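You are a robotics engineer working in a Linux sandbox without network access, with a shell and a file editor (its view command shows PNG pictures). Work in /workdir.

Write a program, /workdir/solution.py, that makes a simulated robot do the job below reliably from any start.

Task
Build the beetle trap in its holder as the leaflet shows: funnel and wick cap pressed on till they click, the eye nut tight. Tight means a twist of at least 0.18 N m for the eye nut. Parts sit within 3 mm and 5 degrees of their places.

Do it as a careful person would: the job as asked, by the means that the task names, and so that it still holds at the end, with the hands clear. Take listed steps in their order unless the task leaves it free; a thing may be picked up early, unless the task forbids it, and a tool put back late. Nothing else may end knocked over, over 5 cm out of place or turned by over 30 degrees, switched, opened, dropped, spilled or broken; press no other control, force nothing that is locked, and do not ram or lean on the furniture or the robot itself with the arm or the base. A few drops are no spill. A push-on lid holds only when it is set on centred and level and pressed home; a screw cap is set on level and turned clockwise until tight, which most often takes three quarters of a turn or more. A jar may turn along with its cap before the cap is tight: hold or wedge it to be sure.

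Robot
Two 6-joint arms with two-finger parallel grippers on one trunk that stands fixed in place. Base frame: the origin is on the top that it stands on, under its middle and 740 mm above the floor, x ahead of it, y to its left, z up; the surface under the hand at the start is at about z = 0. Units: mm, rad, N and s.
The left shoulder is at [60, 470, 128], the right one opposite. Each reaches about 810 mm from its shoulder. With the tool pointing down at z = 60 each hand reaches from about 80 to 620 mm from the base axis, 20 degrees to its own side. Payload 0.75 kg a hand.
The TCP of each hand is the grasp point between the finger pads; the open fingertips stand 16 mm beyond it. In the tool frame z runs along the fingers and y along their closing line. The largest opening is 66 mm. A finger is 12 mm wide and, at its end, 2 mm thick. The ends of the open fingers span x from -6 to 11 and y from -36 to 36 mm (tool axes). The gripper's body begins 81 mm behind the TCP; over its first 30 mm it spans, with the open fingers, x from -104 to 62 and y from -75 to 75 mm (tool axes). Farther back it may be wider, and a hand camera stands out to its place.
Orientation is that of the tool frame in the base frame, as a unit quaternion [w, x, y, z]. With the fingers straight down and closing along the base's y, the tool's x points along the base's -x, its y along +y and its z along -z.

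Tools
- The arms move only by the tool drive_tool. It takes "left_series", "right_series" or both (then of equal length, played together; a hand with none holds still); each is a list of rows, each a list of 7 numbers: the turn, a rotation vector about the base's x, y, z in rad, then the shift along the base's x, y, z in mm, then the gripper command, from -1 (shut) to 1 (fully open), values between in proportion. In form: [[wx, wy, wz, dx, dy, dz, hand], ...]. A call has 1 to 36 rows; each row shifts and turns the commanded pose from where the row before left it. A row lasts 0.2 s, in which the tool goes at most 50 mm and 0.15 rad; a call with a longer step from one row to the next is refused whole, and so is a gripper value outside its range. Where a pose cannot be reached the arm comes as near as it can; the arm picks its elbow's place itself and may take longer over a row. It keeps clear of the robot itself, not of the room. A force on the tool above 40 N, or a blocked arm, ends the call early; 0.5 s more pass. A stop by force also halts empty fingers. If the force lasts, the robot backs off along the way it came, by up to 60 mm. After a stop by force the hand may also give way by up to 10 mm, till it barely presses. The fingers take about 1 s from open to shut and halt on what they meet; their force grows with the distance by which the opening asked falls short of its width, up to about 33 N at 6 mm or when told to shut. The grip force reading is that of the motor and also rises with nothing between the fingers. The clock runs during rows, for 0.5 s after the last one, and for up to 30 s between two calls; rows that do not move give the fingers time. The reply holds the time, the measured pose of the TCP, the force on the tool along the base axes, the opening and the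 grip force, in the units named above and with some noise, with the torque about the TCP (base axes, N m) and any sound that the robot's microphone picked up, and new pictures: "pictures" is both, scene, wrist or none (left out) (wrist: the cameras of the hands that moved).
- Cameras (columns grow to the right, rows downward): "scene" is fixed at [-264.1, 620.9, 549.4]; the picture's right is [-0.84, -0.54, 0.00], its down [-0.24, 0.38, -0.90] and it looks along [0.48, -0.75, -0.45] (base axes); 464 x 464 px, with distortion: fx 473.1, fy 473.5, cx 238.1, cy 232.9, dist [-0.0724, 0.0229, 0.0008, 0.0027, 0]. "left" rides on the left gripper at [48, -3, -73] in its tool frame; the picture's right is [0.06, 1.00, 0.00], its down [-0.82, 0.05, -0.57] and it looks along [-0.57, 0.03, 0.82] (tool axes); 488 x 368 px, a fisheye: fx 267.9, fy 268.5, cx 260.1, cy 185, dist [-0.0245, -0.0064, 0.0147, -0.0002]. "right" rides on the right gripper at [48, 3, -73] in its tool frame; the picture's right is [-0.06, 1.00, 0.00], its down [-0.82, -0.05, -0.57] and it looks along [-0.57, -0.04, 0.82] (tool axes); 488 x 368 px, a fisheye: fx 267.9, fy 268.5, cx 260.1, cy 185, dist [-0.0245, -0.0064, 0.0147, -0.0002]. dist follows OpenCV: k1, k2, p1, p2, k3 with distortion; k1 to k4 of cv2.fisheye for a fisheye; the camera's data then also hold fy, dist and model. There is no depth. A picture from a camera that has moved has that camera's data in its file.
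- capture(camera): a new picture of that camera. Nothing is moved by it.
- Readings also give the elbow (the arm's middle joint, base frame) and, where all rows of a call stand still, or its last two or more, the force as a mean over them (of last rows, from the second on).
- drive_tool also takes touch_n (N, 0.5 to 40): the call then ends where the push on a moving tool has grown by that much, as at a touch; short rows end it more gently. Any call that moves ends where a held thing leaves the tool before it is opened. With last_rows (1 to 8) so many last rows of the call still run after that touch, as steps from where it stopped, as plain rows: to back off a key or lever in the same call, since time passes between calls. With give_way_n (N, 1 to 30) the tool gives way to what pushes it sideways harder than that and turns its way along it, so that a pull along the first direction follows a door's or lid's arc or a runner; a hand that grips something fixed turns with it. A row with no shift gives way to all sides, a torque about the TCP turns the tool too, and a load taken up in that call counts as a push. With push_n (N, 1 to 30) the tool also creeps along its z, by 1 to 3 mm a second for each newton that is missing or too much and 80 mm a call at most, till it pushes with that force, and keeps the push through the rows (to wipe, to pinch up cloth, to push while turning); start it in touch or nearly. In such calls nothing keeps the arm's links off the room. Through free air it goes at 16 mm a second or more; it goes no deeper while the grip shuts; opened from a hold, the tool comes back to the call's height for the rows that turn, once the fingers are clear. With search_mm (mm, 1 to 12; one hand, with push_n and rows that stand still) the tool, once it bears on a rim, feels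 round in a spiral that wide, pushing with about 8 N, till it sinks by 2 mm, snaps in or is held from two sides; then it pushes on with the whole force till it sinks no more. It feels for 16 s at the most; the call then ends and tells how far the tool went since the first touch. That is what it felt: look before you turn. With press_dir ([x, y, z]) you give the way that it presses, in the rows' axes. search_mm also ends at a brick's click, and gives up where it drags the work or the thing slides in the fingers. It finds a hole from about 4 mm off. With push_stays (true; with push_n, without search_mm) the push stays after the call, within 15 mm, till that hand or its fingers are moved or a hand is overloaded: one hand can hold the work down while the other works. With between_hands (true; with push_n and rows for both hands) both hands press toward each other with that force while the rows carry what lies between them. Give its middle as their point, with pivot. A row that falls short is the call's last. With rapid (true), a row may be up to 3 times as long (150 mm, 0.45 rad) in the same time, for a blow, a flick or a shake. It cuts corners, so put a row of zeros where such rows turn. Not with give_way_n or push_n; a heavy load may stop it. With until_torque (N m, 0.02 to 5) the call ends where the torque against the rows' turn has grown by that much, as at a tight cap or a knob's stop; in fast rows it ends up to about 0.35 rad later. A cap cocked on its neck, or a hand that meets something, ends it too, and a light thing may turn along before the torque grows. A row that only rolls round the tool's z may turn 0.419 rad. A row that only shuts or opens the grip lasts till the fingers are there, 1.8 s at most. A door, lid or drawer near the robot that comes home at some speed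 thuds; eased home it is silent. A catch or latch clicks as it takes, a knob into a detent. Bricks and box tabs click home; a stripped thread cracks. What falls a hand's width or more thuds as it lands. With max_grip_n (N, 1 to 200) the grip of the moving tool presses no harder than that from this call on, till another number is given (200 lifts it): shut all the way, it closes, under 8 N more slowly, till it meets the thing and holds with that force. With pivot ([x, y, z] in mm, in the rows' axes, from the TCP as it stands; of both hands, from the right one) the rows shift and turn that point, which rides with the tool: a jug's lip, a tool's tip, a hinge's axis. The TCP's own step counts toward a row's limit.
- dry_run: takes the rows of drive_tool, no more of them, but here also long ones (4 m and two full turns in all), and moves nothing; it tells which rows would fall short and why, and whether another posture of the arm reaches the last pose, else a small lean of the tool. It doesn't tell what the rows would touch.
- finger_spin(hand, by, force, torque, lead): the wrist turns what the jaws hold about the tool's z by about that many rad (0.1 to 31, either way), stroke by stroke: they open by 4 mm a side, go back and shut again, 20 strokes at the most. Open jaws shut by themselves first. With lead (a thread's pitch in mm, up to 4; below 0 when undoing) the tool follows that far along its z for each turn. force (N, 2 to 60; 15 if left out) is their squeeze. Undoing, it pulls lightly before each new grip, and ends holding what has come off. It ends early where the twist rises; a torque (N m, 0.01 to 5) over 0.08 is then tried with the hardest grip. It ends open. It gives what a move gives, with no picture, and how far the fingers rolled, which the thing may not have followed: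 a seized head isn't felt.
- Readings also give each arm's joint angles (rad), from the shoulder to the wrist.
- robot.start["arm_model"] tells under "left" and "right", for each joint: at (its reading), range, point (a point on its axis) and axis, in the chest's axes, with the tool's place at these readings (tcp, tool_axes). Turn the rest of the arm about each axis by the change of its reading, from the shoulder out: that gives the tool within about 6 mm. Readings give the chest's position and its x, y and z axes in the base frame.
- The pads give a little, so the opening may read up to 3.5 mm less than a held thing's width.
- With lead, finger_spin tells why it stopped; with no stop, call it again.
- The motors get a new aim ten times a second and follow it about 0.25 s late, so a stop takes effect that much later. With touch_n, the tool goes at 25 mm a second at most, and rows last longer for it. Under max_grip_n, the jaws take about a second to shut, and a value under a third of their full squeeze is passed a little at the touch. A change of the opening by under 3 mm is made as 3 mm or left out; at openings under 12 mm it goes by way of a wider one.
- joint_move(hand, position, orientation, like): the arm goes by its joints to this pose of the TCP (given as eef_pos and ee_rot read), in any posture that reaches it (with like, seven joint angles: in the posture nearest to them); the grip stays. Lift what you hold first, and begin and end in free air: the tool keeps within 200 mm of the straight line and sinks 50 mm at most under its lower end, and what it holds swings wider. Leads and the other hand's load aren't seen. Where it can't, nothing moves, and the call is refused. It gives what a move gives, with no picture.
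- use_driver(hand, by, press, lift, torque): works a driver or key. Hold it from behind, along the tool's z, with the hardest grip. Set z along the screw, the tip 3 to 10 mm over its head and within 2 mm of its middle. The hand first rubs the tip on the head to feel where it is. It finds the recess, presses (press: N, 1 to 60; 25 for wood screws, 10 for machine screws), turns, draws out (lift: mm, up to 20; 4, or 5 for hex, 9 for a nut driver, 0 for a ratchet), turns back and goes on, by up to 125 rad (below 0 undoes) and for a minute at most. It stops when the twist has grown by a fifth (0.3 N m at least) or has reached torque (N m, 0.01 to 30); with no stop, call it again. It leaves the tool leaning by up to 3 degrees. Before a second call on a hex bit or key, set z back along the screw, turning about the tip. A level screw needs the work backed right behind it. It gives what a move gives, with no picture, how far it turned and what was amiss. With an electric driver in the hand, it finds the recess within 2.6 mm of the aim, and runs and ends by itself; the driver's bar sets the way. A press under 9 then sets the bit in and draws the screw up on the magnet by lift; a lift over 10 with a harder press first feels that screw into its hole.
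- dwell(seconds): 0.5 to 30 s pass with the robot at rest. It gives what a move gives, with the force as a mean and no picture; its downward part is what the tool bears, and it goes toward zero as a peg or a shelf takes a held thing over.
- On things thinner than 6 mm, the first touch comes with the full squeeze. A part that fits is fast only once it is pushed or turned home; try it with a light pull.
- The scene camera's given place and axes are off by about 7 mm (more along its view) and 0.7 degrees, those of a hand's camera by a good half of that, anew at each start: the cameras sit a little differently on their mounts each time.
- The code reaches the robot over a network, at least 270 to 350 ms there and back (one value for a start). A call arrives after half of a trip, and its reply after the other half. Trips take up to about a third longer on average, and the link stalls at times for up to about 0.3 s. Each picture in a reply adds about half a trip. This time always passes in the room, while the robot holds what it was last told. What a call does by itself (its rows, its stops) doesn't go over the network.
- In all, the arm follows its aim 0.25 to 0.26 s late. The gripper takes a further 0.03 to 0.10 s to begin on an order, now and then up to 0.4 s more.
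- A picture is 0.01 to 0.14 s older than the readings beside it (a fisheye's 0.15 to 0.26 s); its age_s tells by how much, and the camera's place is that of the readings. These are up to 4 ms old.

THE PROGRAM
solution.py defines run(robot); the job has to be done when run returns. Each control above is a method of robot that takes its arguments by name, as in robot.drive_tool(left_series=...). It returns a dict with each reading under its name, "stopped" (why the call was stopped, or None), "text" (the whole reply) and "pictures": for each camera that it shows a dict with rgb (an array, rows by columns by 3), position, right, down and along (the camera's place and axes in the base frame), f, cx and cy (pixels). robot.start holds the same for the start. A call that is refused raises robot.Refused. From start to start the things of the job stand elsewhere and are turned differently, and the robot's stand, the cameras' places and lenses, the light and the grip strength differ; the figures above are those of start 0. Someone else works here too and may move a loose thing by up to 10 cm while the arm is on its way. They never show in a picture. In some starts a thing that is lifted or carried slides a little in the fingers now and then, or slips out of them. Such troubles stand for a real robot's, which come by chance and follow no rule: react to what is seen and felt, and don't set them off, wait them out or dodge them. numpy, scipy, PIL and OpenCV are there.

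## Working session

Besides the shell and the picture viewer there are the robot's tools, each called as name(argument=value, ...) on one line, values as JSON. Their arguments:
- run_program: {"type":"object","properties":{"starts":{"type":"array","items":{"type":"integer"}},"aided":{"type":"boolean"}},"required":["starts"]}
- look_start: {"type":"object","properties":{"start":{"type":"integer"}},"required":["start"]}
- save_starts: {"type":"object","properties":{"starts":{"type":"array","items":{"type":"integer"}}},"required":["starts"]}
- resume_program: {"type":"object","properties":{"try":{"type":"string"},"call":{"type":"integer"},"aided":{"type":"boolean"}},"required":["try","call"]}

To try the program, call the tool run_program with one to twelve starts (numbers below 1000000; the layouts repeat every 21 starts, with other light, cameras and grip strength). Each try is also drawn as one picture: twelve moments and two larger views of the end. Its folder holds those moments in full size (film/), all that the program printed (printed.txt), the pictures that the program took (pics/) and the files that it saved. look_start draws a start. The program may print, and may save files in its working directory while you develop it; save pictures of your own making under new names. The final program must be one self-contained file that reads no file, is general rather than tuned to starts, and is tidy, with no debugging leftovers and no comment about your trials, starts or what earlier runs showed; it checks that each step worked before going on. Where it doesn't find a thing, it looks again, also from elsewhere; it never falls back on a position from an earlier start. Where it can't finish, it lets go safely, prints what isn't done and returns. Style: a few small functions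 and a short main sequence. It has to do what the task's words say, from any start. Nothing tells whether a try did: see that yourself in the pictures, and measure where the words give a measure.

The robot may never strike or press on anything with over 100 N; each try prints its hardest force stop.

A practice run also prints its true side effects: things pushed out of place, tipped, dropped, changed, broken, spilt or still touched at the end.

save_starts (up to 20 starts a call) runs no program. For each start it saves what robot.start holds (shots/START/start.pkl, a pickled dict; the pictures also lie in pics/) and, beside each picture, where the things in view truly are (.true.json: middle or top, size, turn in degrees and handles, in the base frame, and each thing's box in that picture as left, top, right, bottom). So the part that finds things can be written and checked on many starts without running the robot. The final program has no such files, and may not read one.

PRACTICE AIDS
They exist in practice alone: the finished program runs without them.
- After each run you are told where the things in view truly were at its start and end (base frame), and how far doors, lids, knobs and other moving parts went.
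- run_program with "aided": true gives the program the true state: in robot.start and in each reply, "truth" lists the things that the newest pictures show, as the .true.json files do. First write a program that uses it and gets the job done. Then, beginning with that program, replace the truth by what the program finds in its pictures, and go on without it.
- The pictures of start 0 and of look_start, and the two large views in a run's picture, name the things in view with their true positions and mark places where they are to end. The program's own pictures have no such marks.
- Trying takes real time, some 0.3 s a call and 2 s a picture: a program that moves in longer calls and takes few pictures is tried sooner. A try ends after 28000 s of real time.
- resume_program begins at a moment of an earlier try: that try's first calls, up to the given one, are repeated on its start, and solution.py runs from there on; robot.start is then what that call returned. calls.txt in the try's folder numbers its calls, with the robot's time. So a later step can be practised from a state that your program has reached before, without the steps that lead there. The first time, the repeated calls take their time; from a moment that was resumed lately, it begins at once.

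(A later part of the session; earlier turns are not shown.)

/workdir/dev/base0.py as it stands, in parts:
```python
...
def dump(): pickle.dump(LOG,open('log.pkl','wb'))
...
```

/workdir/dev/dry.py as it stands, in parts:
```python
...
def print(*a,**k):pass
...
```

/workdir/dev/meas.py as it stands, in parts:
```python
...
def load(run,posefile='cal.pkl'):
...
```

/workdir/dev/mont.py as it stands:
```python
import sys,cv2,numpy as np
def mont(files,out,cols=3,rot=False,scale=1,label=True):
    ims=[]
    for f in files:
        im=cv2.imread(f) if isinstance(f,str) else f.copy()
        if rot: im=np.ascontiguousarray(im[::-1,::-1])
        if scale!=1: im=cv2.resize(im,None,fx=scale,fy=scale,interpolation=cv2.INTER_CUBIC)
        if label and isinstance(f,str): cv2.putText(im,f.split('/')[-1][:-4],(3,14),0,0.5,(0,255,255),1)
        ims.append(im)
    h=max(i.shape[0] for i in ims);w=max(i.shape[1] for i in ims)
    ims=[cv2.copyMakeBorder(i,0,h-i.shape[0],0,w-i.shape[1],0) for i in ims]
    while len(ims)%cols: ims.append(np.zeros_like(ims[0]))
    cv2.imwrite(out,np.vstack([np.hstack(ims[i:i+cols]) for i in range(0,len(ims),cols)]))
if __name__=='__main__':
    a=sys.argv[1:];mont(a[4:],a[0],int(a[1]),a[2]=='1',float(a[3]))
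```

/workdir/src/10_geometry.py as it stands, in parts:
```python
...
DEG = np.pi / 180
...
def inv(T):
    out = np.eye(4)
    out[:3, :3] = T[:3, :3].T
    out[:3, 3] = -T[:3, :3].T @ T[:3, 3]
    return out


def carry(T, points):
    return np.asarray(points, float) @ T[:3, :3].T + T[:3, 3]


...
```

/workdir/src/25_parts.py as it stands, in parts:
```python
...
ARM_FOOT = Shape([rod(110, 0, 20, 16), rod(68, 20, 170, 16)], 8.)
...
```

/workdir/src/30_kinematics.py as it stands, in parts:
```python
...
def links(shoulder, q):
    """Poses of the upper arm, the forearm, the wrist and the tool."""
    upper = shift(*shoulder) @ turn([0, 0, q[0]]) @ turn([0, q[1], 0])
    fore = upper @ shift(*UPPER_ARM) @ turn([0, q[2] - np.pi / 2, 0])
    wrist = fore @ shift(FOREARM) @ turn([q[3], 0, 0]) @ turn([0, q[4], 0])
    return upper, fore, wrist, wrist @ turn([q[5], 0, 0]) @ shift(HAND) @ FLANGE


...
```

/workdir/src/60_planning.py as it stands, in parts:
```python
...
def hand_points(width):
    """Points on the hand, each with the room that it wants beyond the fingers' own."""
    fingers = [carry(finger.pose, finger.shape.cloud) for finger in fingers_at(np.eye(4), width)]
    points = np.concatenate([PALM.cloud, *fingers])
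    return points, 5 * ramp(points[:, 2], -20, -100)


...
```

```bash
cd /workdir && cat > dev/g4.py <<'E'
exec(open('/workdir/dev/lib.py').read())
S=pickle.load(open('data/selfhit.pkl','rb'));tree=cKDTree(ARM_FOOT.cloud-[0,0,128]);H=hand_points(66)[0];R=[]
for side,q,w in S:
    T=links(np.zeros(3),q)[3];d,k=tree.query(carry(T,H),distance_upper_bound=70);i=d.argmin()
    if 3<d[i]<70:R.append((bool(w),d[i],H[i],tree.data[k[i]]+[0,0,128],q,side,T))
for w,d,h,f,q,side,T in sorted([r for r in R if r[0] and r[1]>12],key=lambda r:-r[1]):print(side[0],round(d),h.round(),f.round(),(q/DEG).round(),'shoulder in tool',inv(T)[:3,3].round())
pickle.dump(R,open('/tmp/R.pkl','wb'))
E
export OMP_NUM_THREADS=1 OPENBLAS_NUM_THREADS=1; python dev/g4.py
```

```text
r 49 [ -0. -34.  16.] [ 94. -58.  20.] [-44.  -0. 134.  14.  97. -38.] shoulder in tool [118.  17.  64.]
l 47 [ 8. 33. 16.] [55. 41. 75.] [ 55.   2. 134. -16.  89. -30.] shoulder in tool [ 83. 130.  45.]
l 47 [ 8. 33. 16.] [43. 53. 92.] [ 28.  -5. 136.   7.  92. -22.] shoulder in tool [119.  16.  55.]
r 47 [11. 37.  8.] [55. 41. 75.] [ 48.  -4. 136.  -6.  81. -72.] shoulder in tool [ 25. 160.  26.]
l 42 [  8. -34.  16.] [ 66. -17.  78.] [-30.   9. 133.  17. 104. -51.] shoulder in tool [105.  11.  76.]
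l 38 [ 8. 33. 16.] [-26. 108.  20.] [ 114.    4.  134.   -1.   84. -122.] shoulder in tool [-89. 132.  42.]
l 36 [11. 37.  8.] [-32.  60.  98.] [101. -13. 139.  10.  83. -88.] shoulder in tool [ 47. 139.  23.]
r 36 [11. 37.  8.] [-15.  67.  95.] [ 92.  -8. 137.  -0.  86. -48.] shoulder in tool [ 92. 106.  39.]
r 35 [11. 37.  8.] [ 64. -21.  85.] [-34. -10. 139.   6.  83. -74.] shoulder in tool [ 65. 131.  25.]
l 33 [ 29.  55. -47.] [-32.  60. 162.] [104. -19. 140.   3.  82. -52.] shoulder in tool [ 95. 103.  20.]
l 33 [ 28. -64. -81.] [-39. -57. 146.] [-97.  -3. 149. -39.  79. 101.] shoulder in tool [ 107. -124.  -57.]
r 32 [-0. 33. 16.] [ -9. 109.  20.] [110.  12. 131.  -1.  91. 151.] shoulder in tool [-120.  -75.   67.]
r 31 [ 11.  75. -81.] [ 41.  54. 170.] [ 59. -20. 143.  -6.  73. -76.] shoulder in tool [ 16. 158. -10.]
l 31 [-22. -75. -81.] [58. 94. 20.] [ 34.  -1. 156.  62.  60.  13.] shoulder in tool [  47. -169. -154.]
l 31 [11. 37.  8.] [ 63. -24. 138.] [-59.   2. 136.  17. 102. -72.] shoulder in tool [94. 46. 61.]
r 31 [11. 37.  8.] [-32.  60.  98.] [123. -20. 141. -13.  86. -15.] shoulder in tool [102.  80.  23.]
l 30 [-116.  -23.  -96.] [109. -17.  20.] [ -3.   1. 149.  47.  76.  49.] shoulder in tool [ -43. -177.  -83.]
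r 30 [ 30.  56. -52.] [-13. -68. 125.] [-92. -22. 147. -24.  76.  -5.] shoulder in tool [117.  97. -31.]
l 29 [-116.  -23.  -96.] [-30. -61.  97.] [-121.   20.  142.   47.   90.  102.] shoulder in tool [-188.  -65.  -41.]
r 29 [ 8. 33. 16.] [101.  42.  20.] [ -17.   -8.  146.   26.   75. -129.] shoulder in tool [-10. 164. -34.]
l 28 [ 11. -37.   8.] [ 60. -31.  53.] [-25.  -7. 143.   3.  74.  61.] shoulder in tool [  66. -142.   -9.]
l 27 [-0. 33. 16.] [ -17. -109.   20.] [-114.   -7.  141.    2.   75.  -46.] shoulder in tool [118. 113.  -1.]
r 26 [ 59.  -3. -74.] [ 66.  18. 170.] [ 15. -26. 144.   4.  87. -12.] shoulder in tool [106.   6.  17.]
l 23 [ 8. 33. 16.] [61. 30. 90.] [  2. -17. 142.   4.  89. -28.] shoulder in tool [103.  34.  29.]
r 23 [ -0. -34.  16.] [ 94. -58.  20.] [-13.   4. 138. -13.  90. -94.] shoulder in tool [-63. 114.  39.]
r 23 [ 13. -40.   0.] [ 28.  62. 104.] [ 64. -16. 142.   7.  83.  49.] shoulder in tool [  64. -117.   17.]
r 23 [ 66.  12. -84.] [ 18.  66. 170.] [ 96. -24. 149. -14.  71.  -9.] shoulder in tool [127.  70. -36.]
l 22 [  42.   42. -158.] [  4.  68. 145.] [100.  -8. 161. -69.  84.  30.] shoulder in tool [ 108.  105. -148.]
r 22 [ 12. -34.   5.] [ 27.  62. 132.] [108. -23. 142. -12.  94.  40.] shoulder in tool [ 95. -15.  32.]
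r 21 [-116.   23.  -96.] [66. 17. 87.] [ 19.   2. 147. -48.  78. -91.] shoulder in tool [-158.  107.  -76.]
l 20 [ 8. 33. 16.] [ 55.  41. 105.] [ 29.  10. 134.   9.  99. -94.] shoulder in tool [34. 96. 72.]
l 18 [ 66.  12. -84.] [ 61. -30. 159.] [  6. -24. 152. -30.  71.  10.] shoulder in tool [127.  74. -63.]
l 17 [-120.   13.  -96.] [65. 90. 20.] [ 43. -12. 159.  84.  44.  75.] shoulder in tool [-146.  -83. -218.]
r 16 [ 29. -55. -47.] [-32.  60. 162.] [107. -21. 143.  15.  84.  40.] shoulder in tool [  50. -121.    8.]
r 13 [ 30. -56. -52.] [ 11.  68. 153.] [ 99. -30. 147. -13.  76.  67.] shoulder in tool [ 95. -99. -19.]
```

```bash
cd /workdir && wc -l src/*.py dev/h.py && cat src/00_head.py src/10_geometry.py src/20_shapes.py src/25_parts.py
```

```text
   12 src/00_head.py
   97 src/10_geometry.py
  123 src/20_shapes.py
   43 src/25_parts.py
   39 src/30_kinematics.py
  219 src/40_arm.py
  107 src/45_calibration.py
  154 src/50_fitting.py
   93 src/55_search.py
  171 src/60_planning.py
   83 src/65_kit.py
  139 src/70_finding.py
  261 src/75_handling.py
  225 src/80_joining.py
   72 src/82_nut.py
   96 src/90_main.py
  109 dev/h.py
 2043 total
import collections
import contextlib
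import functools
import itertools
import re

import cv2
import numpy as np
from scipy.spatial import cKDTree
from scipy.spatial.transform import Rotation


# ---------------------------------------------------------------- geometry
# Poses are 4 x 4 matrices, lengths mm, angles rad unless a name says degrees.

X_AXIS, Y_AXIS, Z_AXIS = np.eye(3)
DEG = np.pi / 180
RANDOM = np.random.default_rng(1)


def unit(v):
    v = np.asarray(v, float)
    return v / (np.linalg.norm(v, axis=-1, keepdims=True) + 1e-12)


def ramp(value, none, full):
    return np.clip((value - none) / (full - none), 0, 1)


def shift(x=0., y=0., z=0.):
    T = np.eye(4)
    T[:3, 3] = x, y, z
    return T


def turn(rotvec):
    T = np.eye(4)
    T[:3, :3] = cv2.Rodrigues(np.array(rotvec, float))[0]
    return T


def about(axis, degrees):
    return turn(axis * degrees * DEG)


def frame(x, z, origin):
    """The pose whose z axis is z and whose x axis is as near to x as can be."""
    z = unit(z)
    y = unit(np.cross(z, x))
    T = shift(*origin)
    T[:3, :3] = np.array([np.cross(y, z), y, z]).T
    return T


def inv(T):
    out = np.eye(4)
    out[:3, :3] = T[:3, :3].T
    out[:3, 3] = -T[:3, :3].T @ T[:3, 3]
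    return out


def carry(T, points):
    return np.asarray(points, float) @ T[:3, :3].T + T[:3, 3]


def nudge(T, step):
    """T shifted by step[:3] and turned about its own origin by step[3:], both in base axes."""
    out = turn(step[3:]) @ T
    out[:3, 3] = T[:3, 3] + step[:3]
    return out


def gap(A, B):
    """The step that nudges A to B."""
    return np.r_[B[:3, 3] - A[:3, 3], Rotation.from_matrix(B[:3, :3] @ A[:3, :3].T).as_rotvec()]


def apart(A, B):
    """Distance (mm) and angle (degrees) between two poses."""
    step = gap(A, B)
    return np.linalg.norm(step[:3]), np.linalg.norm(step[3:]) / DEG


def tilt_of(T):
    return np.arccos(np.clip(T[2, 2], -1, 1)) / DEG


class Lens:
    """A hand camera's fisheye."""

    def __init__(self, picture):
        self.f = np.array([picture["f"], picture["fy"]])
        self.c = np.array([picture["cx"], picture["cy"]])
        self.poly = np.r_[np.array(picture["dist"])[::-1], 1.]
        self.size = picture["rgb"].shape[:2]
        self.blind = cv2.morphologyEx(np.uint8(picture["rgb"].max(2) < 3), cv2.MORPH_OPEN, np.ones((3, 3), np.uint8))

    def pixels(self, points):
        r = np.hypot(points[..., 0], points[..., 1]) + 1e-9
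        a = np.minimum(np.arctan2(r, points[..., 2]), 1.5)
        return points[..., :2] * (a * np.polyval(self.poly, a * a) / r)[..., None] * self.f + self.c

    def rays(self, pixels):
        m = (np.asarray(pixels, float) - self.c) / self.f
        a = d = np.linalg.norm(m, axis=-1) + 1e-9
        for _ in range(5):
            a = d / np.polyval(self.poly, a * a)
        return np.concatenate([m * (np.sin(a) / d)[..., None], np.cos(a)[..., None]], -1)



# ---------------------------------------------------------------- shapes

def lathe(profile, sides=32, at=np.eye(4)):
    """Rings of a solid of revolution about z; profile holds (radius, z), counterclockwise.

    With four sides it is square, and the radius is half its width.
    """
    a = (np.arange(sides) + .5) * 2 * np.pi / sides
    grow = 1 / np.cos(np.pi / sides) if sides == 4 else 1 + (np.pi / sides) ** 2 / 3
    circle = np.c_[np.cos(a), np.sin(a)] * grow
    return carry(at, [np.c_[circle * r, np.full(sides, z)] for r, z in profile])


def rod(radius, z0, z1, sides=24, at=np.eye(4)):
    return lathe([(0, z0), (radius, z0), (radius, z1), (0, z1)], sides, at)


def loft(rings, at=np.eye(4)):
    """Closes a stack of counterclockwise, star-shaped rings at both ends."""
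    rings = np.array(rings, float)
    return carry(at, [0 * rings[0] + rings[0].mean(0), *rings, 0 * rings[0] + rings[-1].mean(0)])


def slab(outline, z0, z1, at=np.eye(4)):
    return loft([[(x, y, z) for x, y in outline] for z in (z0, z1)], at)


def taper(*levels, at=np.eye(4)):
    """A solid through rectangles (x0, x1, y0, y1, z), from the lowest z up."""
    return loft([[(x0, y0, z), (x1, y0, z), (x1, y1, z), (x0, y1, z)] for x0, x1, y0, y1, z in levels], at)


def box(x0, x1, y0, y1, z0, z1, at=np.eye(4)):
    return taper((x0, x1, y0, y1, z0), (x0, x1, y0, y1, z1), at=at)


QUARTERS = [about(Z_AXIS, 90 * k) for k in range(4)]


def spread(points, count):
    """So many of the points, as far from each other as may be."""
    chosen, distance = [], np.full(len(points), np.inf)
    for _ in range(count):
        chosen.append(points[distance.argmax()])
        distance = np.minimum(distance, ((points - chosen[-1]) ** 2).sum(1))
    return np.array(chosen)


class Shape:
    """Triangles, edge samples and surface samples of a union of solids."""

    def __init__(self, solids, step=3., holes=()):
        triangles, edges = [], []
        for a in solids:
            b = np.roll(a, -1, 1)
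            quads = np.stack([a[:-1], b[:-1], b[1:], a[1:]], 2)
            triangles += [quads[:, :, k].reshape(-1, 3, 3) for k in ([0, 1, 2], [0, 2, 3])]
            n = unit(np.cross(b[1:] - a[:-1], a[1:] - b[:-1]))
            edges += [np.stack([a[1:-1], b[1:-1], n[:-1], n[1:]], 2).reshape(-1, 4, 3),
                      np.stack([b[:-1], b[1:], n, np.roll(n, -1, 1)], 2).reshape(-1, 4, 3)]
        t = np.concatenate(triangles)
        normal = np.cross(t[:, 1] - t[:, 0], t[:, 2] - t[:, 0])
        area = np.linalg.norm(normal, axis=1) / 2
        self.triangles, self.facing = t[area > 1e-6], unit(normal[area > 1e-6])
        self.middle = (t.min((0, 1)) + t.max((0, 1))) / 2
        self.radius = np.linalg.norm(t - self.middle, axis=2).max()
        self._sample_edges(np.concatenate(edges), step)
        self._sample_surface(area[area > 1e-6], 1.7 * step)
        self._sample_halo(holes)

    def _sample_edges(self, e, step):
        length = np.linalg.norm(e[:, 1] - e[:, 0], axis=1)
        bend = (e[:, 2] * e[:, 3]).sum(1)
        keep = (length > 1e-3) & (bend < .9999)
        e, length, bend = e[keep], length[keep], bend[keep]
        count = np.maximum(1, np.round(length / step)).astype(int)
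        k = np.repeat(np.arange(len(e)), count)
        along = np.concatenate([(np.arange(c) + .5) / c for c in count])[:, None]
        self.points = e[k, 0] + (e[k, 1] - e[k, 0]) * along
        self.tangents = unit(e[k, 1] - e[k, 0])
        self.sides = e[k, 2:]
        self.crease = bend[k] < .8
        self.share = np.minimum(1, (length / count)[k] / step)

    def _sample_surface(self, area, cell):
        rng = np.random.default_rng(0)
        k = rng.choice(len(area), int(3 * area.sum() / cell ** 2) + 100, p=area / area.sum())
        self.skin = np.einsum("nk,nkd->nd", rng.dirichlet([1, 1, 1], len(k)), self.triangles[k])
        self.skin_facing = self.facing[k]
        cloud = np.r_[self.points[self.crease], self.skin]
        self.cloud = cloud[np.unique(np.round(cloud / cell), axis=0, return_index=True)[1]]

    def _sample_halo(self, holes):
        """Evenly spread points just within the shape, and some way outside it."""
        margin = np.clip(.15 * self.radius, 4.5, 16)
        self.core = spread(self.skin - self.skin_facing, 50)
        around = self.skin + margin * self.skin_facing
        around = around[cKDTree(self.skin).query(around)[0] > .9 * margin]
        self.halo = np.array([*spread(around, 70 - len(holes)), *holes])

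    def hides(self, eye, points):
        """Which of the points this shape hides from the eye (all in the shape's axes)."""
        hidden = np.zeros(len(points), bool)
        rays, middle = points - eye, self.middle - eye
        near = np.nonzero(np.linalg.norm(np.cross(unit(rays), middle), axis=1) < self.radius)[0]
        t = self.triangles - eye
        depth = (t[:, 0] * self.facing).sum(1)
        t, facing, depth = t[depth < 0], self.facing[depth < 0], depth[depth < 0]
        rays = rays[near].astype(np.float32)
        inside = np.ones((len(rays), len(t)), bool)
        for k in range(3):
            inside &= rays @ np.cross(t[:, k], t[:, k - 1]).astype(np.float32).T > 0
        i, j = np.nonzero(inside)
        hidden[near[i[(rays[i] * facing[j]).sum(1) - depth[j] < -.1]]] = True
        return hidden

    def outline(self, eye):
        """Indices of the edge samples that show from the eye."""
        front = np.einsum("nkd,nd->nk", self.sides, eye - self.points) > 0
        k = np.nonzero((front[:, 0] != front[:, 1]) | (self.crease & front[:, 0]))[0]
        return k[~self.hides(eye, self.points[k] + .1 * self.sides[k].sum(1))]


# ---------------------------------------------------------------- the parts, and the hand

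HOLDER = Shape([lathe([(0, 0), (60, 0), (60, 8), (59.9, 8), (59.9, 36), (27.7, 36), (27.7, 8), (0, 8)], 4)]
               + [rod(3.5, 36, 36.3, 12, Q @ shift(46, 46)) for Q in QUARTERS])
JAR = Shape([lathe([(0, 0), (27, 0), (27, 75), (24, 75), (24, 3), (0, 3)], 4)], 2.5)
STRAINER = Shape([rod(22.5, 7.5, 10.3, 4), rod(4.7, 10.3, 58, 16)]
                 + [rod(2.3, 0, 7.5, 4, Q @ shift(17.7, 17.7)) for Q in QUARTERS], 2.)
FUNNEL = Shape([lathe([(19, 0), (23, 0), (23, 8.5), (28.6, 8.5), (28.6, 14.5), (19, 14.5), (19, 0)], 4),
                lathe([(20, 14.5), (67.8, 60), (67.8, 72), (62.6, 72), (62.6, 60), (17, 15.5), (20, 14.5)], 40),
                rod(4.8, 24, 180, 4), rod(3, 180, 198, 12)]
               + [box(1.9, 10.3, 1.9, 10.3, 24, 168, Q) for Q in QUARTERS]
               + [box(62, 69, y, y + 3, 72, 78, Q) for Q in QUARTERS for y in (-5, 2)])
FIN = Shape([slab([(-33, 0), (-7, 0), (23.5, 23), (23.5, 29.5), (33, 29.5), (33, 121.5), (30.5, 124), (-33, 124)],
                  -1.5, 1.5, about(X_AXIS, 90))], 2.5)
SLOTS = (-67.5, -22.5, 22.5, 67.5)
ROOF = Shape([lathe([(0, 0), (78.7, 0), (78.7, 12), (16, 12), (16, 24), (0, 24)], 48),
              rod(5.2, 24, 24.05, 4), rod(9.5, 12, 12.05, 24, shift(30, -30))], 2.5,
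             holes=rod(4, 11, 12, 16, shift(30, -30))[2])
NUT = Shape([rod(10, 0, 18.5), lathe([(12.8 + 3.1 * np.cos(a), 3.1 * np.sin(a)) for a in np.arange(14) * np.pi / 6],
                                     12, shift(z=32.5) @ about(X_AXIS, 90) @ about(Z_AXIS, 15))], 1.5)
VIAL = Shape([lathe([(0, 0), (8, 0), (8, 41), (13, 41), (13, 49.5), (5.2, 49.5), (5.2, 60), (0, 60)], 24)], 1.5)
CAP = Shape([lathe([(0, 0), (11, 0), (11, 14.6), (2.7, 14.6), (2.7, 19), (0, 19)], 24)], 1.5)
RACK = Shape([box(-94, -46, -95, 95, 0, 30), box(-46, -35, -95, 95, 0, 44), box(-35, 27, -95, 95, 0, 8),
              box(27, 46, -95, 95, 0, 37), rod(9, 30, 30.05, 16, shift(-72, -51))]
             + [box(-35, 35, y + side - 2, y + side + 2, 8, 44) for y in SLOTS for side in (-4, 4)], 4.)
LEAFLET = Shape([taper((-96, -92, -210, 210, 0), (92, 96, -210, 210, 265))], 8.)
LEAFLET.core = np.array([(-96 + .72 * z, y, z) for y in range(-200, 201, 25) for z in (8, 20, 60)])
LEAFLET.halo = np.array([(x, y, 1) for x in (-105, -125) for y in range(-200, 201, 40)]
                        + [(-96 + .72 * z, y, z) for y in (-220, -240, 220, 240) for z in (1, 10, 20, 30)])
MAST_FOOT = Shape([rod(48, 0, 50), rod(34, 50, 120)], 6.)
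MAST = Shape([rod(24, 0, 600, 12, shift(z=100) @ about(Y_AXIS, -13))], 8.)
ARM_FOOT = Shape([rod(110, 0, 20, 16), rod(68, 20, 170, 16)], 8.)

FINGER_LEVELS = [(-21, 25, 6, 23, -85), (-27, 32, 5.5, 23, -66), (-24, 30, 4.5, 22.5, -48),
                 (-19, 22, 3, 20, -35), (-1.5, 9, 0, 1.5, 15.5)]
FINGERS = [Shape([taper(*FINGER_LEVELS)]),
           Shape([taper(*[(x0, x1, -y1, -y0, z) for x0, x1, y0, y1, z in FINGER_LEVELS])])]
PALM = Shape([box(-25, 28, -75, 75, -101, -81), box(20, 66, -12, 12, -94, -74), box(-120, -20, -23, 23, -140, -96),
              box(-40, 20, -23, 23, -140, -88), box(-42, 42, -42, 42, -240, -140)], 7.)
FORE_LINK = Shape([box(-30, 270, -35, 35, -30, 30)], 12.)
UPPER_LINK = Shape([box(-25, 25, -35, 35, 120, 330), box(25, 90, -35, 35, 270, 330)], 12.)
```

```bash
cd /workdir && cat src/30_kinematics.py src/40_arm.py src/45_calibration.py
```

```text
# ---------------------------------------------------------------- the arms' geometry

UPPER_ARM, FOREARM, HAND = np.array([59.5, 0., 300.]), 300., 200.
LOWEST = np.array([-2.95, -1.7, .3, -2.95, .2, -2.95])
HIGHEST = np.array([2.95, 1.18, 3.05, 2.95, 2.13, 2.95])
FLANGE = about(Y_AXIS, 90)


def links(shoulder, q):
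    """Poses of the upper arm, the forearm, the wrist and the tool."""
    upper = shift(*shoulder) @ turn([0, 0, q[0]]) @ turn([0, q[1], 0])
    fore = upper @ shift(*UPPER_ARM) @ turn([0, q[2] - np.pi / 2, 0])
    wrist = fore @ shift(FOREARM) @ turn([q[3], 0, 0]) @ turn([0, q[4], 0])
    return upper, fore, wrist, wrist @ turn([q[5], 0, 0]) @ shift(HAND) @ FLANGE


def joints_for(shoulder, tool):
    """Elbow-up joint angles for a tool pose; the arm is stretched towards it if it is too far."""
    w = tool[:3, 3] - HAND * tool[:3, 2] - shoulder
    a, d = np.linalg.norm(UPPER_ARM), np.linalg.norm(w)
    heading, rise = np.arctan2(w[1], w[0]), np.arctan2(w[2], np.hypot(w[0], w[1]))
    up = rise + np.arccos(np.clip((a * a + d * d - FOREARM ** 2) / (2 * a * d), -1, 1))
    out = rise - np.arccos(np.clip((FOREARM ** 2 + d * d - a * a) / (2 * FOREARM * d), -1, 1))
    lean = np.arctan2(UPPER_ARM[2], UPPER_ARM[0]) - up
    M = turn([0, out, 0]) @ turn([0, 0, -heading]) @ tool @ FLANGE.T
    return np.array([heading, lean, np.pi / 2 - lean - out, np.arctan2(M[1, 0], -M[2, 0]),
                     np.arccos(np.clip(M[0, 0], -1, 1)), np.arctan2(M[0, 1], M[0, 2])])


def read_pose(reply, side):
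    T = shift(*reply[side + "_eef_pos"])
    T[:3, :3] = Rotation.from_quat(np.roll(reply[side + "_ee_rot"], -1)).as_matrix()
    return T


def camera_pose(picture):
    return frame(picture["right"], picture["along"], picture["position"])


# ---------------------------------------------------------------- an arm and its camera

# Likely errors of the readings: joints, camera shift and turn, base shift and tilt, link lengths.
ERROR_SIZES = np.r_[np.array([.7, .5, .5, 2, 2, 2]) * DEG, [4.] * 3, [.25 * DEG] * 3,
                    [2.] * 3, [.3 * DEG] * 2, [1.] * 3]
FRICTION = np.array([0, .007, .007, 0, .003, 0])
FRICTION_PER_MM, SAG_PER_MM = 2e-5, 4.2e-5
STIFFNESS = np.array([130, 275, 400, 38, 80, 10]) * 1e3
OPEN = 66.


class Trouble(Exception):
    """A step did not go as it should."""


class Lost(Trouble):
    """A part is no longer where it was thought to be."""

    def __init__(self, part, how):
        super().__init__(f"the {part.name} {how}")
        part.last_pose, part.pose = part.pose, None


class Arm:
    """Its poses are true ones, as far as `errors` accounts for the faults of the readings."""

    def __init__(self, robot, side, things):
        self.robot, self.side, self.things, self.other = robot, side, things, None
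        self.shoulder = np.array([60., 470. if side == "left" else -470., 128.])
        self.errors, self.heading, self.wood = np.zeros(len(ERROR_SIZES)), np.zeros(6), np.zeros(2)
        self.fingers, self.load, self.hold, self.held_width, self.clicked = 1., None, None, 0., False
        self.note(robot.start)
        self.goal, self.aim = self.joints, self.joints + self.lead(self.joints)
        picture = robot.start["pictures"][side]
        self.lens = Lens(picture)
        self.mount = inv(self.read) @ camera_pose(picture)

    def note(self, reply):
        self.reply, self.read = reply, read_pose(reply, self.side)
        self.width = reply[self.side + "_grip_width"]
        self.clicked |= bool(re.search("heard:.*(snap|click)", reply["text"]))
        if self.load:
            self.load.pose = self.pose @ self.hold

    def carry(self, part, hold=None):
        """From now on the part (or nothing) moves with the tool; hold is its pose in the tool's axes."""
        self.load, self.hold = part, hold
        if part:
            part.pose = self.pose @ hold

    def tool_at(self, q, errors=None):
        e = self.errors if errors is None else errors
        upper, fore, _, tool = links(np.zeros(3), q + e[:6])
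        tool[:3, 3] += upper[:3, 0] * e[17] + upper[:3, 2] * e[18] + fore[:3, 0] * e[19]
        return nudge(shift(*self.shoulder), np.r_[e[12:17], 0]) @ tool

    def camera_in_tool(self, errors=None):
        return nudge(self.mount, (self.errors if errors is None else errors)[6:12])

    def joints_at(self, pose):
        """The joint readings at which the tool truly has this pose."""
        q = joints_for(self.shoulder, pose) - self.errors[:6]
        plain = links(self.shoulder, q + self.errors[:6])[3]
        return joints_for(self.shoulder, plain @ inv(self.tool_at(q)) @ pose) - self.errors[:6]

    @property
    def joints(self):
        return joints_for(self.shoulder, self.read)

    @property
    def pose(self):
        return self.tool_at(self.joints)

    def body(self, q=None):
        q = self.joints if q is None else q
        (upper, fore, *_), tool = links(self.shoulder, q + self.errors[:6]), self.tool_at(q)
        return [Thing("upper arm", UPPER_LINK, pose=upper), Thing("forearm", FORE_LINK, pose=fore),
                Thing("palm", PALM, pose=tool), *fingers_at(tool, self.width)]

    def lead(self, q):
        """How far beyond q the soft joints have to aim, against weight and friction."""
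        reach = np.hypot(*links(np.zeros(3), q)[2][:2, 3])
        lead = self.heading * FRICTION
        lead[1] += reach * (self.heading[1] * FRICTION_PER_MM - SAG_PER_MM)
        return lead

    def rows_through(self, path, moving, afresh):
        rows, extra = [], self.aim - self.goal - self.lead(self.goal)
        for q in path:
            self.heading = np.clip(self.heading + moving * (q - self.goal) / .003, -1, 1)
            extra *= np.exp(-afresh * effort(self.goal, q) / 150)
            self.goal, before, self.aim = q, self.aim, q + self.lead(q) + extra
            step = gap(links(self.shoulder, before)[3], links(self.shoulder, self.aim)[3])
            parts = int(max(np.linalg.norm(step[:3]) / 48, np.linalg.norm(step[3:]) / .145)) + 1
            rows += [np.roll(step / parts, 3)] * parts
        return rows

    def play(self, path, rest=1, moving=True, afresh=False, **options):
        """Drive through the joint angles of the path, a row for each; tells if it got to the end.

        afresh lets the corrections that earlier moves have added to the aim fade on the way.
        """
        rows = self.rows_through(path, moving, afresh) + [np.zeros(6)] * rest
        for k in range(0, len(rows), 36):
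            series = [[*map(float, row), self.fingers] for row in rows[k:k + 36]]
            self.note(self.robot.drive_tool(**{self.side + "_series": series}, **options))
            if self.reply["stopped"]:
                self.goal = self.aim = self.joints
                break
        if self.load and self.fingers == -1 and (self.width < .6 or "left the tool" in (self.reply["stopped"] or "")):
            part = self.load
            self.carry(None)
            raise Lost(part, "slipped out of the hand")
        return not self.reply["stopped"]

    def line(self, start, end, stride=20.):
        """Joint angles along a straight line, slower at both ends."""
        step = gap(start, end)
        count = int(1.5 * max(np.linalg.norm(step[:3]), 300 * np.linalg.norm(step[3:])) / stride) + 1
        shares = (1 - np.cos(np.linspace(0, np.pi, count + 1)[1:])) / 2
        return [self.joints_at(nudge(start, step * s)) for s in shares]

    def glide(self, pose, stride=12., **options):
        """Go straight on from where the tool was last sent, even if something has held it back."""
        return self.play(self.line(self.tool_at(self.goal), pose, stride), **options)

    def move(self, pose, stride=12., **options):
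        """Go straight on through free air, making up for what the last move fell short."""
        self.goal = self.joints
        return self.glide(pose, stride, **options)

    def push(self, pose, force, point):
        """Aim beyond the pose by as much as the joints give under this force at this point."""
        q, local = self.joints_at(pose), carry(inv(pose), point)
        levers = [(carry(self.tool_at(q + d), local) - carry(self.tool_at(q), local)) * 1e4 for d in np.eye(6) * 1e-4]
        return self.play(np.linspace(self.goal, q + levers @ force / STIFFNESS, 7)[1:], rest=3)

    def relax(self):
        """Take back what the aim lies beyond the place where the tool is held up."""
        self.play(np.linspace(self.goal, self.joints, 4)[1:], moving=False)

    def set_fingers(self, width, **options):
        self.fingers = float(np.clip(2 * width / OPEN - 1, -1, 1))
        self.play([], rest=8, **options)

    def look(self):
        return View(self, self.robot.capture(camera=self.side)["pictures"][self.side], self.other.body())


def swing(start, end, stride=30.):
    """Joint angles on the straight way between two postures."""
    count = int(max(effort(start, end) / stride, abs(end - start).max() / .11)) + 1
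    return [start + (end - start) * k / count for k in range(1, count + 1)]


def effort(start, end):
    """About how far the hand travels between two postures."""
    return np.linalg.norm((end - start) * [500, 500, 400, 180, 220, 140])


def fingers_at(tool, width):
    return [Thing("finger", shape, pose=tool @ shift(y=way * width / 2)) for shape, way in zip(FINGERS, (1, -1))]


@functools.lru_cache(32)
def finger_mask(arm, width):
    mask = np.zeros(arm.lens.size, np.uint8)
    for finger in fingers_at(inv(arm.camera_in_tool()), width):
        uv = arm.lens.pixels(carry(finger.pose, finger.shape.points))
        for low, high in itertools.pairwise(level[4] for level in FINGER_LEVELS):
            band = abs(finger.shape.points[:, 2] - (low + high) / 2) < (high - low) / 2 + .1
            cv2.fillConvexPoly(mask, cv2.convexHull(uv[band].astype(np.int32)), 1)
    return cv2.dilate(mask | arm.lens.blind, np.ones((9, 9), np.uint8)) > 0


class Viewpoint:
    """Where a hand's camera is at these joint angles, and what of its picture is free."""

    def __init__(self, arm, joints, width, hands=()):
        self.arm, self.lens, self.joints, self.hands = arm, arm.lens, joints, hands
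        self.pose = self.pose_for(arm.errors)
        self.masked = finger_mask(arm, round(width))

    def pose_for(self, errors):
        return self.arm.tool_at(self.joints, errors) @ self.arm.camera_in_tool(errors)

    def pixels(self, points):
        return self.lens.pixels(carry(inv(self.pose), points))

    def shows(self, uv):
        height, width = self.masked.shape
        x, y = np.clip(uv[..., 0], 0, width - 1).astype(int), np.clip(uv[..., 1], 0, height - 1).astype(int)
        return (x > 3) & (y > 3) & (x < width - 4) & (y < height - 4) & ~self.masked[y, x]


class View(Viewpoint):
    """A picture from a hand's camera."""

    def __init__(self, arm, picture, hands=()):
        super().__init__(arm, joints_for(arm.shoulder, camera_pose(picture) @ inv(arm.mount)), arm.width, hands)
        self.rgb, self.colours = picture["rgb"], {}
        smooth = cv2.GaussianBlur(self.rgb.astype(np.float32), (0, 0), .6)
        self.tones = np.sqrt(smooth + 10)
        self.log = np.log(smooth + 8)
        self.chroma = self.log[..., [0, 2]] - self.log[..., 1:2]

    def likeness(self, colour):
        """How much each pixel looks like the colour, judged against the wood."""
        if not self.colours:
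            r, b = np.moveaxis(self.chroma - self.arm.wood, 2, 0).astype(np.float32)
            red = ramp(r + 1.5 * b, .42, .62) * ramp(r, .1, .3)
            lit = ramp(self.log[..., 1] - np.median(self.log[~self.masked][::7, 1]), -1.2, -.8)
            glare = ramp(-r, .1, .16) * ramp(b, .25, .17)
            self.colours = dict(red=red, brown=ramp(r + b, .08, .2) * ramp(r, .08, .18) * (1 - red),
                                amber=ramp(-b, .1, .28) * ramp(r + b, .2, .05),
                                pale=ramp(b - r, .13, .27) * ramp(r, .1, 0) * lit * (1 - glare))
        return self.colours[colour]


# ---------------------------------------------------------------- calibration on the table's grain

def table_grid(step):
    x, y = np.meshgrid(np.arange(-70, 620, step), np.arange(-700, 640, step))
    return np.dstack([x, y, 0 * x]).astype(np.float32)


def learn_looks(arm, views):
    """Find the wood's colour in this camera, and mask the fingers: they are dark in every view."""
    bright = np.percentile([v.rgb.max(2) for v in views], 70, axis=0)
    fingers = (bright < .62 * np.median(bright[:100, 100:])).astype(np.uint8)
    fingers = cv2.dilate(fingers, np.ones((9, 9), np.uint8)) > 0
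    arm.wood = np.median(np.concatenate([v.chroma[~fingers] for v in views if v.pose[2, 2] < -.9]), 0)
    for view in views:
        view.masked = fingers


def grain_map(view, grid):
    """The wood grain as seen from straight above, and where this view shows it."""
    wood = (abs(view.chroma - view.arm.wood - [.02, -.03]) < [.11, .15]).all(2) & ~view.masked
    wood = cv2.morphologyEx(wood.astype(np.uint8), cv2.MORPH_CLOSE, np.ones((3, 3), np.uint8))
    wood = cv2.erode(wood, np.ones((5, 5), np.uint8), borderValue=0)
    uv = view.pixels(grid).astype(np.float32)
    near = ((grid - view.pose[:3, 3]) ** 2).sum(2) < 700 * view.pose[2, 3]
    shown = (cv2.remap(wood, uv, None, cv2.INTER_NEAREST) * near).astype(np.float32)
    grey = cv2.remap(view.log[..., :2].mean(2), uv, None, cv2.INTER_LINEAR) * shown
    fine, coarse = (cv2.GaussianBlur(grey, (0, 0), s) / (cv2.GaussianBlur(shown, (0, 0), s) + 1e-6)
                    for s in (.8, 3.5))
    return np.clip(fine - coarse, -.04, .04) * shown, shown


def match_patch(patch, window):
    """Offset of a patch from the middle of a window and that offset's weights, or None."""
    score = cv2.matchTemplate(window, patch, cv2.TM_CCOEFF_NORMED)
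    _, best, _, (x, y) = cv2.minMaxLoc(score)
    if best < .45 or min(x, y) < 1 or max(x, y) > len(score) - 2:
        return None
    s = score[y - 1:y + 2, x - 1:x + 2].astype(float)
    twist = (s[0, 2] + s[2, 0] - s[2, 2] - s[0, 0]) / 4
    peak = np.array([[2 * best - s[1, 2] - s[1, 0], twist], [twist, 2 * best - s[2, 1] - s[0, 1]]])
    if np.linalg.eigvalsh(peak)[0] < .005:
        return None
    offset = np.linalg.solve(peak, [s[1, 2] - s[1, 0], s[2, 1] - s[0, 1]]) / 2 + [x, y] - len(score) // 2
    return offset, np.linalg.cholesky(peak * 10 / (1.02 - best)).T


def grain_ties(views, step, reach, half=18):
    """Spots of the table seen in two views: the views' numbers, both rays, and weights."""
    grid, pad, ties = table_grid(step), half + reach, []
    maps, shown = zip(*(grain_map(view, grid) for view in views))
    full = [cv2.blur(s, (2 * half + 1,) * 2)[pad:-pad:half + 4, pad:-pad:half + 4] > .7 for s in shown]
    for i, j in itertools.combinations(range(len(views)), 2):
        for a, b in np.argwhere(full[i] & full[j]) * (half + 4) + pad:
            match = match_patch(maps[i][a - half:a + half + 1, b - half:b + half + 1],
                                maps[j][a - pad:a + pad + 1, b - pad:b + pad + 1])
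            if match:
                rays = [carry(inv(views[i].pose), grid[a, b]),
                        carry(inv(views[j].pose), grid[a, b] + [*match[0] * step, 0])]
                ties.append(((i, j), rays, match[1] / step))
    return [np.array(column) for column in zip(*ties)]


def tie_misfit(views, pairs, rays, weights):
    """How far apart the rays of each tie meet the table, and how that changes with the views' poses."""
    poses = np.array([view.pose for view in views])[pairs]
    d = np.einsum("nkij,nkj->nki", poses[..., :3, :3], rays)
    d *= (-poses[..., 2, 3] / d[..., 2])[..., None]
    spots = poses[..., :2, 3] + d[..., :2]
    along = np.concatenate([np.broadcast_to(np.eye(2), (len(d), 2, 2, 2)), -d[..., :2, None] / d[..., 2:, None]], 3)
    slopes = weights[:, None] @ np.concatenate([along, np.cross(d[:, :, None], along)], 3)
    J, n = np.zeros((len(d), 2, len(views), 6)), np.arange(len(d))
    J[n, :, pairs[:, 0]], J[n, :, pairs[:, 1]] = slopes[:, 0], -slopes[:, 1]
    return np.einsum("nij,nj->ni", weights, spots[:, 0] - spots[:, 1]), J.reshape(2 * len(d), -1)


def apply_errors(arms, views, errors):
    """Hand out the arms' and the views' errors; returns how the views' poses change with them."""
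    n = len(ERROR_SIZES)
    slopes = np.eye(6 * len(views), len(errors), 2 * n).reshape(len(views), 6, -1)
    for k, view in enumerate(views):
        own = slice(n * arms.index(view.arm), n * arms.index(view.arm) + n)
        view.arm.errors = errors[own]
        pose = view.pose_for(errors[own])
        view.pose = nudge(pose, errors[2 * n + 6 * k:][:6])
        slopes[k, :, own] = np.array([gap(pose, view.pose_for(errors[own] + d)) for d in np.eye(n) * 1e-4]).T * 1e4
    return slopes.reshape(6 * len(views), -1)


def calibrate(arms, views):
    """Find the errors of the readings that make all views of the table's grain agree."""
    for arm in arms:
        learn_looks(arm, [view for view in views if view.arm is arm])
    sizes = np.r_[ERROR_SIZES, ERROR_SIZES, np.tile([.2] * 3 + [.001] * 3, len(views))]
    x = np.zeros(len(sizes))
    for step, reach, widths in ((2.5, 22, [20, 15, 10, 7, 5, 4, 3, 2, 2]), (2, 8, [5, 4, 3, 2, 1.5, 1.5]),
                                (1.25, 4, [2, 1.5, 1, 1, 1])):
        ties = grain_ties(views, step, reach)
        for width in widths:
            B = apply_errors(arms, views, x * sizes) * sizes
            misfit, J = tie_misfit(views, *ties)
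            weighted = J.T * np.repeat(.5 / (1 + (misfit ** 2).sum(1) / width ** 2) ** 2, 2)
            x -= np.linalg.solve(B.T @ (weighted @ J) @ B + np.eye(len(x)), B.T @ (weighted @ misfit.ravel()) + x)
        apply_errors(arms, views, x * sizes)
    if np.median(np.linalg.norm(misfit, axis=1)) > 1.5:
        raise Trouble("the views of the table do not agree")
```

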